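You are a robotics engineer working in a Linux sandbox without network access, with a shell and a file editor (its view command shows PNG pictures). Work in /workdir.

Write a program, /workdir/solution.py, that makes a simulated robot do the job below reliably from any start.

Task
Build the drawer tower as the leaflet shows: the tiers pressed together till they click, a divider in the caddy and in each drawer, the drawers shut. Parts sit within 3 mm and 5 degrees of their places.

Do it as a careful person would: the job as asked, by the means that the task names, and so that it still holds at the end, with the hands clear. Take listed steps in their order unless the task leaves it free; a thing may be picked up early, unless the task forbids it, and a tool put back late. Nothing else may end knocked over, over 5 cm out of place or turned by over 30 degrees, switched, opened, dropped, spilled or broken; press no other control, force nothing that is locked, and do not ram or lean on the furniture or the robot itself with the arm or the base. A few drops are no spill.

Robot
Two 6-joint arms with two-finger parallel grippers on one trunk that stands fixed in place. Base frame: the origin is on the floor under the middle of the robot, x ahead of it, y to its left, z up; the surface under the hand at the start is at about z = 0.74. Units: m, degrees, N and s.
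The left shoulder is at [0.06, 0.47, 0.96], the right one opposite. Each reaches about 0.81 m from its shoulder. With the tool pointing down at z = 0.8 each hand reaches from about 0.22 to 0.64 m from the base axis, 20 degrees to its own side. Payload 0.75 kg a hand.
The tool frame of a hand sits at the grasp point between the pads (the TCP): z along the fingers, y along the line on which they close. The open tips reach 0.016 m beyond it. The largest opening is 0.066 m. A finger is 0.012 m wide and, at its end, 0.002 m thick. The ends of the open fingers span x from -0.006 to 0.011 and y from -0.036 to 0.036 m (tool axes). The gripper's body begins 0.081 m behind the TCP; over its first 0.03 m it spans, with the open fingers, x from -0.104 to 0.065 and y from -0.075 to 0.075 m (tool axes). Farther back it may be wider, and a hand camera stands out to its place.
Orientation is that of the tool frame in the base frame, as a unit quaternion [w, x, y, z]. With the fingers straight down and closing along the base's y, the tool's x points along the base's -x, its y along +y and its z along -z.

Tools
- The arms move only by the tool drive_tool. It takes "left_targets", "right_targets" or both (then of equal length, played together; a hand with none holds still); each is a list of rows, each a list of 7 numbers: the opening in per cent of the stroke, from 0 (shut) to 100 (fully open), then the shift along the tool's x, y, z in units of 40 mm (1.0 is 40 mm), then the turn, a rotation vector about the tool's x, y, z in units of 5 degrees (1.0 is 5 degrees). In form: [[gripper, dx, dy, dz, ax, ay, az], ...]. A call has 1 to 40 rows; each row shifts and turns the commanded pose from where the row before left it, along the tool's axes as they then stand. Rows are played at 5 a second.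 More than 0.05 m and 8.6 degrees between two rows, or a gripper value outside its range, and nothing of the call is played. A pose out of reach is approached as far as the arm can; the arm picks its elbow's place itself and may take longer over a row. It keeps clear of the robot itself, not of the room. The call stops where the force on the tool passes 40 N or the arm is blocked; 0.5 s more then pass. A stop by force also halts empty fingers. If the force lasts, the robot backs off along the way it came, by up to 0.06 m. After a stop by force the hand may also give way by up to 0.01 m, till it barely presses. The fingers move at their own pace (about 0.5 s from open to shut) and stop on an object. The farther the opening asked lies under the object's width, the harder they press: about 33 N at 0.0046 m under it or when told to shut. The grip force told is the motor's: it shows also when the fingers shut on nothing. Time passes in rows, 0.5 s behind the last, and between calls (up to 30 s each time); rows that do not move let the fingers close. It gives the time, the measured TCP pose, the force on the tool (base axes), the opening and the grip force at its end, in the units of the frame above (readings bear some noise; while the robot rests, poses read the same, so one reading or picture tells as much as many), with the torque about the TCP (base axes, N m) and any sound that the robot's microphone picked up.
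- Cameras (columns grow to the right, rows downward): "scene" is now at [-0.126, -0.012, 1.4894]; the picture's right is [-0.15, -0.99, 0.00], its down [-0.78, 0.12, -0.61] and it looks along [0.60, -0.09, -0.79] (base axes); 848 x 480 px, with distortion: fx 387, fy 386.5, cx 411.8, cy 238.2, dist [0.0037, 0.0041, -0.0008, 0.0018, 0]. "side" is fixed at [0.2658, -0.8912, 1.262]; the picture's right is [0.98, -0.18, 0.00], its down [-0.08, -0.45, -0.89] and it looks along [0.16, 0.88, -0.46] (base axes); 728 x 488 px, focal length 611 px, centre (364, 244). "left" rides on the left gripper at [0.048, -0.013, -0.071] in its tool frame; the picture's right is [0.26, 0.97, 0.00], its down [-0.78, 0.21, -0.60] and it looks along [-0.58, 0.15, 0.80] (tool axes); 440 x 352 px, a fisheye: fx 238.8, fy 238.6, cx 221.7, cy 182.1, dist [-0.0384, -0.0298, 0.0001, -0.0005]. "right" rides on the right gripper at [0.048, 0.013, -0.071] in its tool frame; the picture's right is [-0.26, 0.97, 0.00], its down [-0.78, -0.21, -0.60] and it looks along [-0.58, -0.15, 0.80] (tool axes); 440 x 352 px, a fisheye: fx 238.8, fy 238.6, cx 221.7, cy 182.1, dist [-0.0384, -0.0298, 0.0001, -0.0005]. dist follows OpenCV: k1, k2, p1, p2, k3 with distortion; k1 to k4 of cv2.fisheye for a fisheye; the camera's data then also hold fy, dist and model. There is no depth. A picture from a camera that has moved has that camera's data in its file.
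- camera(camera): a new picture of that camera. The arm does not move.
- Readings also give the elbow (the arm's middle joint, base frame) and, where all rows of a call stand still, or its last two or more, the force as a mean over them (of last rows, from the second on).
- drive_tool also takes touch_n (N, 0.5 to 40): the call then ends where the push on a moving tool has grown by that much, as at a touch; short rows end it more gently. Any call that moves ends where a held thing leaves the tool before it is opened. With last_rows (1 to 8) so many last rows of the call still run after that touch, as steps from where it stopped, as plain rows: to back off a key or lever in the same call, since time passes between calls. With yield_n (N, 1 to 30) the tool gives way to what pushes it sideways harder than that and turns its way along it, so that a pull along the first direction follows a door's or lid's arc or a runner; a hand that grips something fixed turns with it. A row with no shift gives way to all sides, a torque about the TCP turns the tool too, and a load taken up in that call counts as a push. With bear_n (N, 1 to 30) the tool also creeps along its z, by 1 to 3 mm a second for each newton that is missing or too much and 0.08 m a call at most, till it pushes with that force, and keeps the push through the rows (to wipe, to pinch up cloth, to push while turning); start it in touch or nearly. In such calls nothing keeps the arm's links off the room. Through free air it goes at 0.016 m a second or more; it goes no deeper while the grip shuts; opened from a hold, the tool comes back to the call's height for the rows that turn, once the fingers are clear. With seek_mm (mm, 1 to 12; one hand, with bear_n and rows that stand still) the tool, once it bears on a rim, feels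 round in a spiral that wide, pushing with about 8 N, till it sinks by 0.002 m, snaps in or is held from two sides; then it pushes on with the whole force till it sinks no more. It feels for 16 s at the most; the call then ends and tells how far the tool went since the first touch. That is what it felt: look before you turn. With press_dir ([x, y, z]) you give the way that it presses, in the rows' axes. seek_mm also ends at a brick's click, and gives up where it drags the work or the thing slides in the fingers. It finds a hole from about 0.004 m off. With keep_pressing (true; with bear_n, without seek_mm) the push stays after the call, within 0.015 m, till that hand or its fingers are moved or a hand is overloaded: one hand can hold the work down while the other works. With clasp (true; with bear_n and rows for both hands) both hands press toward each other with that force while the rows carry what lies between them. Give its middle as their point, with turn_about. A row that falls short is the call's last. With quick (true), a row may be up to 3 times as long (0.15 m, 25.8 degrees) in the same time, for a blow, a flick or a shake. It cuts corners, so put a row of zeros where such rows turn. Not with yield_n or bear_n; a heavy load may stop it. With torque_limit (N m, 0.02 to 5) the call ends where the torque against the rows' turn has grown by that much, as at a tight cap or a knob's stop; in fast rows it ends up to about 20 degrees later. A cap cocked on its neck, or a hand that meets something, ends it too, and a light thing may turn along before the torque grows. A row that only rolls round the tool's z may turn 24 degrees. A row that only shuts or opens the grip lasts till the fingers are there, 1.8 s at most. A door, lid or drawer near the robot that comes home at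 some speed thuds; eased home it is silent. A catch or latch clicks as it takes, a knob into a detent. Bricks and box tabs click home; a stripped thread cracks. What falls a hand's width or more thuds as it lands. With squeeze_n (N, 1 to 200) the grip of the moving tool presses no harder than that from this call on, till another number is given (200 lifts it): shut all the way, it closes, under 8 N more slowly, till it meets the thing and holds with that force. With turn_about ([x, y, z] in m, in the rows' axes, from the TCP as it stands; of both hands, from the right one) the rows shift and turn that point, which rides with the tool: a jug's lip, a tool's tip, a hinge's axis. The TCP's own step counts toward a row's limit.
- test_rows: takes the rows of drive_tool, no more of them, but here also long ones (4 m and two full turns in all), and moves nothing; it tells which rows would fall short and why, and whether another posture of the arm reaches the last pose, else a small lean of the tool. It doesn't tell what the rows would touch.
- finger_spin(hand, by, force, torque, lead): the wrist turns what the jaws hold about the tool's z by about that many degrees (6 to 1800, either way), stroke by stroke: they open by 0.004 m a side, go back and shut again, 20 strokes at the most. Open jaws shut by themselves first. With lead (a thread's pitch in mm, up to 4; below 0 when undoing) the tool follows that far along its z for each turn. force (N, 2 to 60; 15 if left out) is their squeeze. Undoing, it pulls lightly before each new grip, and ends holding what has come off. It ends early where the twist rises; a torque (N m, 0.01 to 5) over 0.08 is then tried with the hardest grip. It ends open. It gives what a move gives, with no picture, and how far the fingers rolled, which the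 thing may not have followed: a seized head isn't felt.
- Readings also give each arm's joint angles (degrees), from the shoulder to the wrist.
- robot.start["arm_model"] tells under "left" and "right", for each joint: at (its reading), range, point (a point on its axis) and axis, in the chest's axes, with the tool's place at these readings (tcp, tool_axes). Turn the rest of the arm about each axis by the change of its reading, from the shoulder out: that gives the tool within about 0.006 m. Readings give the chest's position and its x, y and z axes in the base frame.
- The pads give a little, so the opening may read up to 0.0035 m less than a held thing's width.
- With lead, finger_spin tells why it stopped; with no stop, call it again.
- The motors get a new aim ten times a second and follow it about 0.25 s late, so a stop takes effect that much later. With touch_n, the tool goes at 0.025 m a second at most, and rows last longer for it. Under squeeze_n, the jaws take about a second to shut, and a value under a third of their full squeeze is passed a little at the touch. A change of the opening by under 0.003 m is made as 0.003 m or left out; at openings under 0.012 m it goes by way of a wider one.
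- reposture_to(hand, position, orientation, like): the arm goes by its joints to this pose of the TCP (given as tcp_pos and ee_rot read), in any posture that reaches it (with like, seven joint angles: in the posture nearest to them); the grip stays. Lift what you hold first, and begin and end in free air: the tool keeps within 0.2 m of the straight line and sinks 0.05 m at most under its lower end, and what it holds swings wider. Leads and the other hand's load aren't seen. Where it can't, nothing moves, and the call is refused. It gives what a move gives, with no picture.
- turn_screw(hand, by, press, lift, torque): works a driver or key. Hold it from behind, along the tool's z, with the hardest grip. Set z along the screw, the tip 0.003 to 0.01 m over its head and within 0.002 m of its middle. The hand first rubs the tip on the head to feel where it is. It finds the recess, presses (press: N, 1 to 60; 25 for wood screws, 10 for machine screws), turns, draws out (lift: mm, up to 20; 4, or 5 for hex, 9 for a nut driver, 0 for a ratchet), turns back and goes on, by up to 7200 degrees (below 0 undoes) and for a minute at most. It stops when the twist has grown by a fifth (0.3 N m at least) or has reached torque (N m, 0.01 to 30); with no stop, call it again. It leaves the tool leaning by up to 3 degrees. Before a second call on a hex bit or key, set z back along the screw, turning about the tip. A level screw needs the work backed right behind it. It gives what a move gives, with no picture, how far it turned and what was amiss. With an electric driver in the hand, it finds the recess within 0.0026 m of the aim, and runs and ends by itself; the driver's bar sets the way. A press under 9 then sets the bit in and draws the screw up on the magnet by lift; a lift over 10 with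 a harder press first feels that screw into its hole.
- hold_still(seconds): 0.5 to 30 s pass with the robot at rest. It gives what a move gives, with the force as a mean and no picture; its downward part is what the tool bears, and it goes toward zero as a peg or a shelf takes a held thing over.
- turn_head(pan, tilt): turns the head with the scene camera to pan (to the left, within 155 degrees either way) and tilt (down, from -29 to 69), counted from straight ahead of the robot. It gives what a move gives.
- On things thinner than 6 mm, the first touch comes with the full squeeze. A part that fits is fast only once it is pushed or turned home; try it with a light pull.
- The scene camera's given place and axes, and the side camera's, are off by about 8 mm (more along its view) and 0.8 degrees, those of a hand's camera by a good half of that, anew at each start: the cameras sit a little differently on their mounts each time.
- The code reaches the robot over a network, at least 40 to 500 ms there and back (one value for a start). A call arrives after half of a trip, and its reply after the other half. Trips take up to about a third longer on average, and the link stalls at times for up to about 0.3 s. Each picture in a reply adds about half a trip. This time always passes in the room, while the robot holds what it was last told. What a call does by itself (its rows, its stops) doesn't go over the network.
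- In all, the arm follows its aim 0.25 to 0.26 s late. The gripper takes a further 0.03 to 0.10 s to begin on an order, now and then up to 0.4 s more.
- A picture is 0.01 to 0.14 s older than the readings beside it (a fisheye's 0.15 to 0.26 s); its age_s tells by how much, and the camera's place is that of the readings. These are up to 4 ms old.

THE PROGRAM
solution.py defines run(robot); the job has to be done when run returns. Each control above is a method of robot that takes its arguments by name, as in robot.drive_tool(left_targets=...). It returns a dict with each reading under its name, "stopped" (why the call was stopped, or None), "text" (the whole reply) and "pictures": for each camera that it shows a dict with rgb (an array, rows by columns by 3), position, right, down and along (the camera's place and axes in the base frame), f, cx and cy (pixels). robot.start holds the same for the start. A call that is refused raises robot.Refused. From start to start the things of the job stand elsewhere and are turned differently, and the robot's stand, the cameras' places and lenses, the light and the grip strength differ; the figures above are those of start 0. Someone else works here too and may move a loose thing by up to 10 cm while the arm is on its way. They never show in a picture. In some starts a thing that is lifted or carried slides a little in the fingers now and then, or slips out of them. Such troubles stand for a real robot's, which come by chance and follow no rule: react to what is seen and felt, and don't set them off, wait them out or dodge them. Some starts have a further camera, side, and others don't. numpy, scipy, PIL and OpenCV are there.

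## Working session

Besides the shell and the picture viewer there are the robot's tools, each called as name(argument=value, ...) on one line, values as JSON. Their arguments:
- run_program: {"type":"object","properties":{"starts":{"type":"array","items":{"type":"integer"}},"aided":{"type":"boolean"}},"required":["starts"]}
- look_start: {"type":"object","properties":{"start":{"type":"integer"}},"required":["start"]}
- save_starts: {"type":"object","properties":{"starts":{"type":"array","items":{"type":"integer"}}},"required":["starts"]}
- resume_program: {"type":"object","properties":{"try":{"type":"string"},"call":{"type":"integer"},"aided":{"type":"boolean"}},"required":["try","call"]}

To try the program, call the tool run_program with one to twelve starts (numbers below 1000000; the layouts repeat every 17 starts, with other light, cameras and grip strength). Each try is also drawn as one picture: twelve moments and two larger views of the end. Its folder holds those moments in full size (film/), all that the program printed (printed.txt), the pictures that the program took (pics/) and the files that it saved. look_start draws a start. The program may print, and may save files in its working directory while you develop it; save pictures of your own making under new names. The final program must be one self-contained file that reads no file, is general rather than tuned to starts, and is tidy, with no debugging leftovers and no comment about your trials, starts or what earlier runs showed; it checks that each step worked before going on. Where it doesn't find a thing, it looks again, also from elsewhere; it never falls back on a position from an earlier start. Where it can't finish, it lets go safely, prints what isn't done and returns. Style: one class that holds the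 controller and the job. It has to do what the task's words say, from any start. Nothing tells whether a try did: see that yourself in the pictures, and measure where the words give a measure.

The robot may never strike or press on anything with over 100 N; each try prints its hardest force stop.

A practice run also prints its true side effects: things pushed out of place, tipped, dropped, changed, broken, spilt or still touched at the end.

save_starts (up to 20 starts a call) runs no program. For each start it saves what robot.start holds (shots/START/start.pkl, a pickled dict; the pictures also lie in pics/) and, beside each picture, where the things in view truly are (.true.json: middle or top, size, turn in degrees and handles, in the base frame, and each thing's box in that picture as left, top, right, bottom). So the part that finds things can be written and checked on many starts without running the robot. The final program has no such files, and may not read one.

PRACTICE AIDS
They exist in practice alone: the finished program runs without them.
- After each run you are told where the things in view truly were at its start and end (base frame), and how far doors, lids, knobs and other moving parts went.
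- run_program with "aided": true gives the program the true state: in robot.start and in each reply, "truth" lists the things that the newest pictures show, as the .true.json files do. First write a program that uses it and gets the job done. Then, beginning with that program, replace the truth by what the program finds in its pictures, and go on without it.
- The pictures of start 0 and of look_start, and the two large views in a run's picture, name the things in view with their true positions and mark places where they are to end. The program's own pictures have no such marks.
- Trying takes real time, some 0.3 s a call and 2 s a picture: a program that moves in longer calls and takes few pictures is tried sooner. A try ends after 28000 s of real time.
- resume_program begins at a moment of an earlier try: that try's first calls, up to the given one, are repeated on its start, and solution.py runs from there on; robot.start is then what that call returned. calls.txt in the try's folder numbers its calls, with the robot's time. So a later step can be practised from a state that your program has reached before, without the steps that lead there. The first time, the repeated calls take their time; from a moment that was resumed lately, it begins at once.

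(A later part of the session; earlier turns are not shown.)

run_program(starts=[0,3,7], aided=true)

```text
start 0: the program ran to its end; ended at 57 s after 22 calls; force stops 0; side effects: none; picture: runs/007_start0/film.png
truly, at the start (base frame, m): small cream drawer middle [0.388, 0.112, 0.773], turned 83.0 degrees; low purple divider middle [0.501, 0.124, 0.767], turned -102.0 degrees; small cream drawer middle [0.435, 0.315, 0.773], turned 81.0 degrees; low purple divider middle [0.548, 0.114, 0.767], turned -102.0 degrees; small cream drawer middle [0.578, 0.276, 0.773], turned 172.0 degrees; low purple divider middle [0.595, 0.104, 0.767], turned -102.0 degrees; tall yellow divider middle [0.486, -0.19, 0.776], turned -102.0 degrees; pink casing middle [0.319, -0.362, 0.778], turned -40.0 degrees; teal casing middle [0.36, -0.165, 0.778], turned 60.0 degrees; white brush caddy middle [0.483, -0.411, 0.786], turned -19.0 degrees; grey work board middle [0.43, -0.02, 0.752], turned -102.0 degrees; white casing middle [0.474, -0.029, 0.778], turned -102.0 degrees
truly, at the end (base frame, m): small cream drawer middle [0.388, 0.112, 0.773], turned 83.0 degrees; low purple divider middle [0.501, 0.124, 0.767], turned -102.0 degrees; small cream drawer middle [0.435, 0.315, 0.773], turned 81.0 degrees; low purple divider middle [0.548, 0.114, 0.767], turned -102.0 degrees; small cream drawer middle [0.578, 0.276, 0.773], turned 172.0 degrees; low purple divider middle [0.595, 0.104, 0.767], turned -102.0 degrees; tall yellow divider middle [0.486, -0.19, 0.776], turned -102.0 degrees; pink casing middle [0.319, -0.362, 0.778], turned -40.0 degrees; teal casing middle [0.36, -0.165, 0.778], turned 60.0 degrees; white brush caddy middle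 [0.483, -0.411, 0.786], turned -19.0 degrees; white casing middle [0.474, -0.029, 0.778], turned -102.0 degrees; grey work board middle [0.43, -0.02, 0.752], turned -102.0 degrees; drawer tower leaflet middle [0.785, -0.062, 0.873], turned -108.0 degrees
[160.0, -190.0]"]
  c12 p8 f29 left  drawer 2: ok 0.82/102 step [ 2.3  2.5 -0.8  0.1 -0.1 -0.1] sd [3.9 3.5 4.3 0.5 0.7 0.6] TRUE err [ 1.2 -1.9  0.2] yaw 0.3 tilt 0.0/0
  c12 p8 f30 left  holder of purple divider 1: ok 0.62/21 step [-0.9  0.8  0.3  0.1  0.1  1.2] sd [4.4 4.9 1.  0.3 0.4 5.1] TRUE err [ 3.4 -3.   0.7] yaw 0.5 tilt 0.1/0
- c12 inspect ['holder of yellow divider']
   !! 13 ["right joints allow a turn about the tool's z of: [180.0, -160.0]"]
  c14 p9 f31 right holder of yellow divider: ok 0.62/52 step [-2.7 -2.   0.7  1.2  0.7 -1.8] sd [5.4 6.3 5.2 0.8 0.9 5.1] TRUE err [5.8 3.7 0.7] yaw 0.0 tilt 0.2/0
- c14 inspect ['teal casing']
   !! 15 ["right joints allow a turn about the tool's z of: [190.0, -160.0]"]
  c16 p10 f32 right teal casing: ok 0.76/120 step [  -6.2    3.7   -2.2   -1.1    0.5 -179.4] sd [3.9 3.3 3.1 0.6 0.7 1.1] TRUE err [5.3 3.9 0.7] yaw 0.5 tilt 0.1/0
  c16 p10 f33 right holder of yellow divider: ok 0.68/32 step [-0.2 -1.4  0.4 -0.1 -0.1  0.2] sd [2.3 2.1 0.8 0.3 0.3 0.6] TRUE err [4.  3.4 0.3] yaw 0.7 tilt 0.3/0
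- c16 inspect ['holder of purple divider 2']
   !! 17 ["left joints allow a turn about the tool's z of: [160.0, -180.0]"]
  c18 p11 f34 left  holder of purple divider 1: ok 0.59/45 step [-2.   0.5 -2.3 -0.4  0.1  0. ] sd [3.  3.4 3.4 0.6 0.5 0.7] TRUE err [2.6 1.  0.7] yaw 0.7 tilt 0.1/0
  c18 p11 f35 left  holder of purple divider 2: ok 0.68/42 step [0.8 2.7 2.3 0.2 0.  3.2] sd [4.4 4.5 1.3 0.4 0.5 5.1] TRUE err [2.6 2.8 0.6] yaw 1.2 tilt 0.1/0
  c18 p11 f36 left  holder of purple divider 3: ok 0.68/39 step [ 0.9 -0.6  1.3  0.1 -0.1  3. ] sd [4.4 4.4 1.  0.4 0.4 5.1] TRUE err [2.6 2.8 0.5] yaw 1.3 tilt 0.1/0
- c18 inspect ['drawer 1']
   !! 19 ["left joints allow a turn about the tool's z of: [160.0, -180.0]"]
  c20 p12 f37 left  drawer 1: ok 0.77/117 step [-2.5  0.4 -0.2  0.2  0.2 -2.1] sd [3.6 3.5 3.5 0.6 0.6 1.2] TRUE err [ 2.7  2.2 -0. ] yaw 0.8 tilt 0.1/0
  c20 p12 f38 left  holder of purple divider 1: ok 0.67/33 step [ 2.  -0.1  0.2  0.   0.1  0.3] sd [1.7 1.5 0.7 0.3 0.3 0.5] TRUE err [3.7 2.4 0.5] yaw 0.8 tilt 0.1/0
- c20 inspect ['white casing']
   !! 21 ["right joints allow a turn about the tool's z of: [180.0, -160.0]"]
  c22 p13 f39 right white casing: ok 0.80/111 step [-3.3 -1.1 -0.7  0.3  0.1 -1.7] sd [3.6 3.7 4.5 0.6 0.6 1.1] TRUE err [2.8 4.  0.6] yaw 0.7 tilt 0.1/0
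== end: call 22 t 56.9 {'left': [0.5, -0.1, 0.0, 0.4, 0.3, 1.9], 'right': [0.1, -0.2, 0.3, 1.6, -2.5, -2.1]}
cpu 11.996556448 pics 14

start 3: the program ran to its end; ended at 59 s after 22 calls; force stops 0; side effects: none; picture: runs/007_start3/film.png
truly, at the start (base frame, m): small cream drawer middle [0.343, 0.215, 0.773], turned -84.0 degrees; low purple divider middle [0.467, 0.212, 0.767], turned -87.0 degrees; small cream drawer middle [0.293, 0.39, 0.773], turned 173.0 degrees; low purple divider middle [0.514, 0.215, 0.767], turned -87.0 degrees; small cream drawer middle [0.487, 0.414, 0.773], turned -14.0 degrees; low purple divider middle [0.562, 0.217, 0.767], turned -87.0 degrees; tall yellow divider middle [0.533, -0.095, 0.776], turned -87.0 degrees; pink casing middle [0.345, -0.244, 0.778], turned 99.0 degrees; teal casing middle [0.325, 0.047, 0.778], turned 161.0 degrees; white brush caddy middle [0.632, -0.264, 0.784], turned -169.0 degrees; grey work board middle [0.435, 0.055, 0.752], turned -87.0 degrees; white casing middle [0.48, 0.058, 0.778], turned -87.0 degrees
truly, at the end (base frame, m): small cream drawer middle [0.343, 0.215, 0.773], turned -84.0 degrees; low purple divider middle [0.467, 0.212, 0.767], turned -87.0 degrees; small cream drawer middle [0.293, 0.39, 0.773], turned 173.0 degrees; low purple divider middle [0.514, 0.215, 0.767], turned -87.0 degrees; small cream drawer middle [0.487, 0.414, 0.773], turned -14.0 degrees; low purple divider middle [0.562, 0.217, 0.767], turned -87.0 degrees; tall yellow divider middle [0.533, -0.095, 0.776], turned -87.0 degrees; pink casing middle [0.345, -0.244, 0.778], turned 99.0 degrees; teal casing middle [0.325, 0.047, 0.778], turned 161.0 degrees; white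 brush caddy middle [0.632, -0.264, 0.784], turned -169.0 degrees; grey work board middle [0.435, 0.055, 0.752], turned -87.0 degrees; white casing middle [0.48, 0.058, 0.778], turned -87.0 degrees; yellow t-shirt middle [0.845, -0.373, 0.778], its own corners (two of the hem, then the upper outer ends) [[0.927, -0.361, 0.745], [0.857, -0.376, 0.745], [0.796, -0.273, 0.745], [0.907, -0.444, 0.745]], the middle of its top edge [0.759, -0.354, 0.747], 20% lying open
.2  1.9] sd [18.3 16.8 16.2  3.1  3.3  3. ] TRUE err [ 9.5 -0.4 -3. ] yaw -0.5 tilt 12.0/14
- c10 inspect ['pink casing']
   !! 11 ["right joints allow a turn about the tool's z of: [190.0, -160.0]"]
  c12 p8 f28 right pink casing: ok 0.83/122 step [-3.3 -7.6 -2.  -2.2  1.9  1.4] sd [5.3 6.3 4.6 1.3 1.1 1.7] TRUE err [3.1 2.5 0.1] yaw -1.0 tilt 0.1/0
- c12 inspect ['drawer 1']
   !! 13 ["left joints allow a turn about the tool's z of: [160.0, -180.0]"]
  c14 p9 f29 left  drawer 1: ok 0.80/105 step [ 0.   0.6 -0.6 -0.1 -0.  -0.9] sd [3.9 3.7 3.6 0.6 0.7 1.4] TRUE err [ 3.3  2.5 -0.5] yaw 1.0 tilt 0.0/0
  c14 p9 f30 left  holder of purple divider 1: ok 0.68/24 step [-0.2  1.3 -0.   0.1 -0.   4.1] sd [4.4 4.6 0.7 0.3 0.4 5.1] TRUE err [2.5 3.1 0.1] yaw 3.0 tilt 0.0/0
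- c14 inspect ['holder of purple divider 2']
   !! 15 ["left joints allow a turn about the tool's z of: [160.0, -180.0]"]
  c16 p10 f31 left  holder of purple divider 1: ok 0.64/49 step [-2.1  0.2 -2.6 -0.4  0.1 -1.7] sd [3.5 3.4 3.6 0.6 0.6 1.1] TRUE err [1.7 3.7 0.3] yaw 1.5 tilt 0.1/0
  c16 p10 f32 left  holder of purple divider 2: ok 0.68/41 step [ 2.2  3.6  2.4  0.2 -0.   2.6] sd [4.4 4.5 1.4 0.4 0.5 5.1] TRUE err [2.3 6.3 0.1] yaw 0.9 tilt 0.1/0
  c16 p10 f33 left  holder of purple divider 3: ok 0.67/37 step [3.4 0.4 1.5 0.1 0.  5.6] sd [4.5 4.4 1.2 0.4 0.4 5.1] TRUE err [1.7 5.1 0. ] yaw 3.8 tilt 0.1/0
- c16 inspect ['holder of yellow divider']
   !! 17 ["right joints allow a turn about the tool's z of: [190.0, -160.0]"]
  c18 p11 f34 right holder of yellow divider: ok 0.55/58 step [-2.6 -1.3  3.1  0.6  0.4 -3.9] sd [5.3 6.  4.9 0.7 0.7 5.1] TRUE err [ 2.8  5.7 -0.7] yaw -1.0 tilt 0.1/0
- c18 inspect ['white casing']
   !! 19 ["left joints allow a turn about the tool's z of: [160.0, -180.0]"]
  c20 p12 f35 left  white casing: ok 0.79/125 step [-1.8  4.1 -0.8  0.2  0.   0.1] sd [3.3 3.4 3.7 0.5 0.6 1.5] TRUE err [ 2.4  3.7 -0.2] yaw 1.3 tilt 0.1/0
- c20 inspect ['teal casing']
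   !! 21 ["left joints allow a turn about the tool's z of: [160.0, -180.0]"]
  c22 p13 f36 left  teal casing: ok 0.74/112 step [-0.2  0.9 -0.5  0.4  0.   0. ] sd [3.3 3.1 3.3 0.5 0.5 1.3] TRUE err [ 3.3  4.2 -0.3] yaw 0.9 tilt 0.1/0
  c22 p13 f37 left  white casing: ok 0.72/74 step [-2.2  1.4  0.6  0.3  0.2 -0.3] sd [1.7 1.4 0.8 0.3 0.3 0.4] TRUE err [ 2.9  4.7 -0.1] yaw 0.7 tilt 0.2/0
== end: call 22 t 58.5 {'left': [0.2, 0.1, -0.5, 0.7, 1.3, 3.5], 'right': [-0.7, 0.3, -0.3, 3.6, -1.6, 0.6]}
cpu 11.695454238 pics 14

start 7: the program ran to its end; ended at 70 s after 22 calls; force stops 0; side effects: none; picture: runs/007_start7/film.png
truly, at the start (base frame, m): small cream drawer middle [0.344, 0.114, 0.773], turned -52.0 degrees; low purple divider middle [0.487, 0.178, 0.767], turned -89.0 degrees; small cream drawer middle [0.316, 0.382, 0.773], turned 15.0 degrees; low purple divider middle [0.535, 0.179, 0.767], turned -89.0 degrees; small cream drawer middle [0.518, 0.413, 0.77], turned -84.0 degrees; low purple divider middle [0.583, 0.18, 0.767], turned -89.0 degrees; tall yellow divider middle [0.542, -0.131, 0.776], turned -89.0 degrees; pink casing middle [0.399, -0.286, 0.778], turned -152.0 degrees; teal casing middle [0.415, -0.125, 0.778], turned 152.0 degrees; white brush caddy middle [0.591, -0.342, 0.786], turned 63.0 degrees; grey work board middle [0.45, 0.022, 0.752], turned -89.0 degrees; white casing middle [0.495, 0.023, 0.778], turned -89.0 degrees
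truly, at the end (base frame, m): small cream drawer middle [0.344, 0.114, 0.773], turned -52.0 degrees; low purple divider middle [0.487, 0.178, 0.767], turned -89.0 degrees; small cream drawer middle [0.316, 0.382, 0.773], turned 15.0 degrees; low purple divider middle [0.535, 0.179, 0.767], turned -89.0 degrees; small cream drawer middle [0.518, 0.413, 0.77], turned -84.0 degrees; low purple divider middle [0.583, 0.18, 0.767], turned -89.0 degrees; tall yellow divider middle [0.542, -0.131, 0.776], turned -89.0 degrees; pink casing middle [0.399, -0.286, 0.778], turned -152.0 degrees; teal casing middle [0.415, -0.125, 0.778], turned 152.0 degrees; white brush caddy middle [0.591, -0.342, 0.786], turned 63.0 degrees; white casing middle [0.495, 0.023, 0.778], turned -89.0 degrees; grey work board middle [0.45, 0.022, 0.752], turned -89.0 degrees; drawer tower leaflet middle [0.826, 0.081, 0.873], turned -99.0 degrees
 2.8  3.3  3.1] TRUE err [ 4.  -2.2 -2.1] yaw 0.5 tilt 0.5/0
- c10 inspect ['pink casing']
   !! 11 ["right joints allow a turn about the tool's z of: [190.0, -160.0]"]
  c12 p8 f29 right pink casing: ok 0.75/116 step [-5.3  1.3 -1.5 -0.4  0.2 -0.4] sd [5.6 4.6 4.5 1.  1.2 1.7] TRUE err [ 1.4 -0.2  0.4] yaw 0.2 tilt 0.0/0
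- c12 inspect ['holder of purple divider 3']
   !! 13 ["left joints allow a turn about the tool's z of: [160.0, -190.0]"]
  c14 p9 f30 left  holder of purple divider 1: ok 0.61/46 step [ 5.5  4.1  6.9  2.5 -0.4  0.3] sd [6.3 7.1 6.3 1.1 1.  5.1] TRUE err [5.2 5.3 0.8] yaw 0.2 tilt 0.1/0
  c14 p9 f31 left  holder of purple divider 2: ok 0.56/47 step [ 2.9  2.9  0.8  0.2 -0.3  3.2] sd [4.9 5.  1.9 0.6 0.8 5.1] TRUE err [4.2 3.6 0.9] yaw 0.7 tilt 0.0/0
  c14 p9 f32 left  holder of purple divider 3: ok 0.73/43 step [ 1.7 -0.6 -0.6  0.1 -0.2  3.1] sd [4.6 4.6 1.5 0.5 0.8 5.1] TRUE err [3.8 1.9 0.8] yaw 1.2 tilt 0.0/0
- c14 inspect ['holder of yellow divider']
   !! 15 ["right joints allow a turn about the tool's z of: [190.0, -160.0]"]
  c16 p10 f33 right holder of yellow divider: ok 0.55/58 step [-2.9 -0.9  2.4  0.8  0.5 -5.6] sd [5.4 6.3 4.8 0.7 0.6 5.1] TRUE err [7.1 2.  0.1] yaw -1.1 tilt 0.1/0
- c16 inspect ['teal casing']
   !! 17 ["right joints allow a turn about the tool's z of: [190.0, -160.0]"]
  c18 p11 f34 right teal casing: ok 0.77/119 step [   0.2    1.9   -0.3   -0.1    1.1 -179.7] sd [3.2 3.9 3.3 0.7 0.6 1.4] TRUE err [6.7 1.3 0.6] yaw -0.0 tilt 0.2/0
  c18 p11 f35 right holder of yellow divider: ok 0.60/33 step [ 2.  -1.4  0.2  0.  -0.  -0. ] sd [2.6 2.2 0.8 0.3 0.3 0.7] TRUE err [7.1 1.9 0.1] yaw -1.2 tilt 0.2/0
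- c18 inspect ['drawer 1']
   !! 19 ["left joints allow a turn about the tool's z of: [150.0, -190.0]"]
  c20 p12 f36 left  drawer 1: ok 0.81/103 step [ 8.2  1.7 -3.7 -0.2 -1.1 -0. ] sd [4.4 3.5 3.6 0.7 0.8 1.3] TRUE err [ 2.8  2.8 -0.9] yaw -0.1 tilt 0.2/0
  c20 p12 f37 left  holder of purple divider 1: ok 0.75/32 step [-2.4  0.3  0.1 -0.   0.   0. ] sd [3.  2.  1.1 0.4 0.4 0.6] TRUE err [ 3.4  4.5 -0.1] yaw 0.4 tilt 0.1/0
- c20 inspect ['white casing']
   !! 21 ["left joints allow a turn about the tool's z of: [150.0, -190.0]"]
  c22 p13 f38 left  white casing: ok 0.79/128 step [-0.8  0.4 -2.1  0.6 -0.1 -0.5] sd [3.6 3.8 4.5 0.6 0.6 1.4] TRUE err [ 1.3  3.4 -0.1] yaw 0.7 tilt 0.2/0
== end: call 22 t 68.9 {'left': [-1.1, 0.2, 0.4, 3.7, -0.5, -1.8], 'right': [0.7, 0.4, -0.2, -1.8, -1.3, 0.6]}
cpu 12.254479167 pics 14
```

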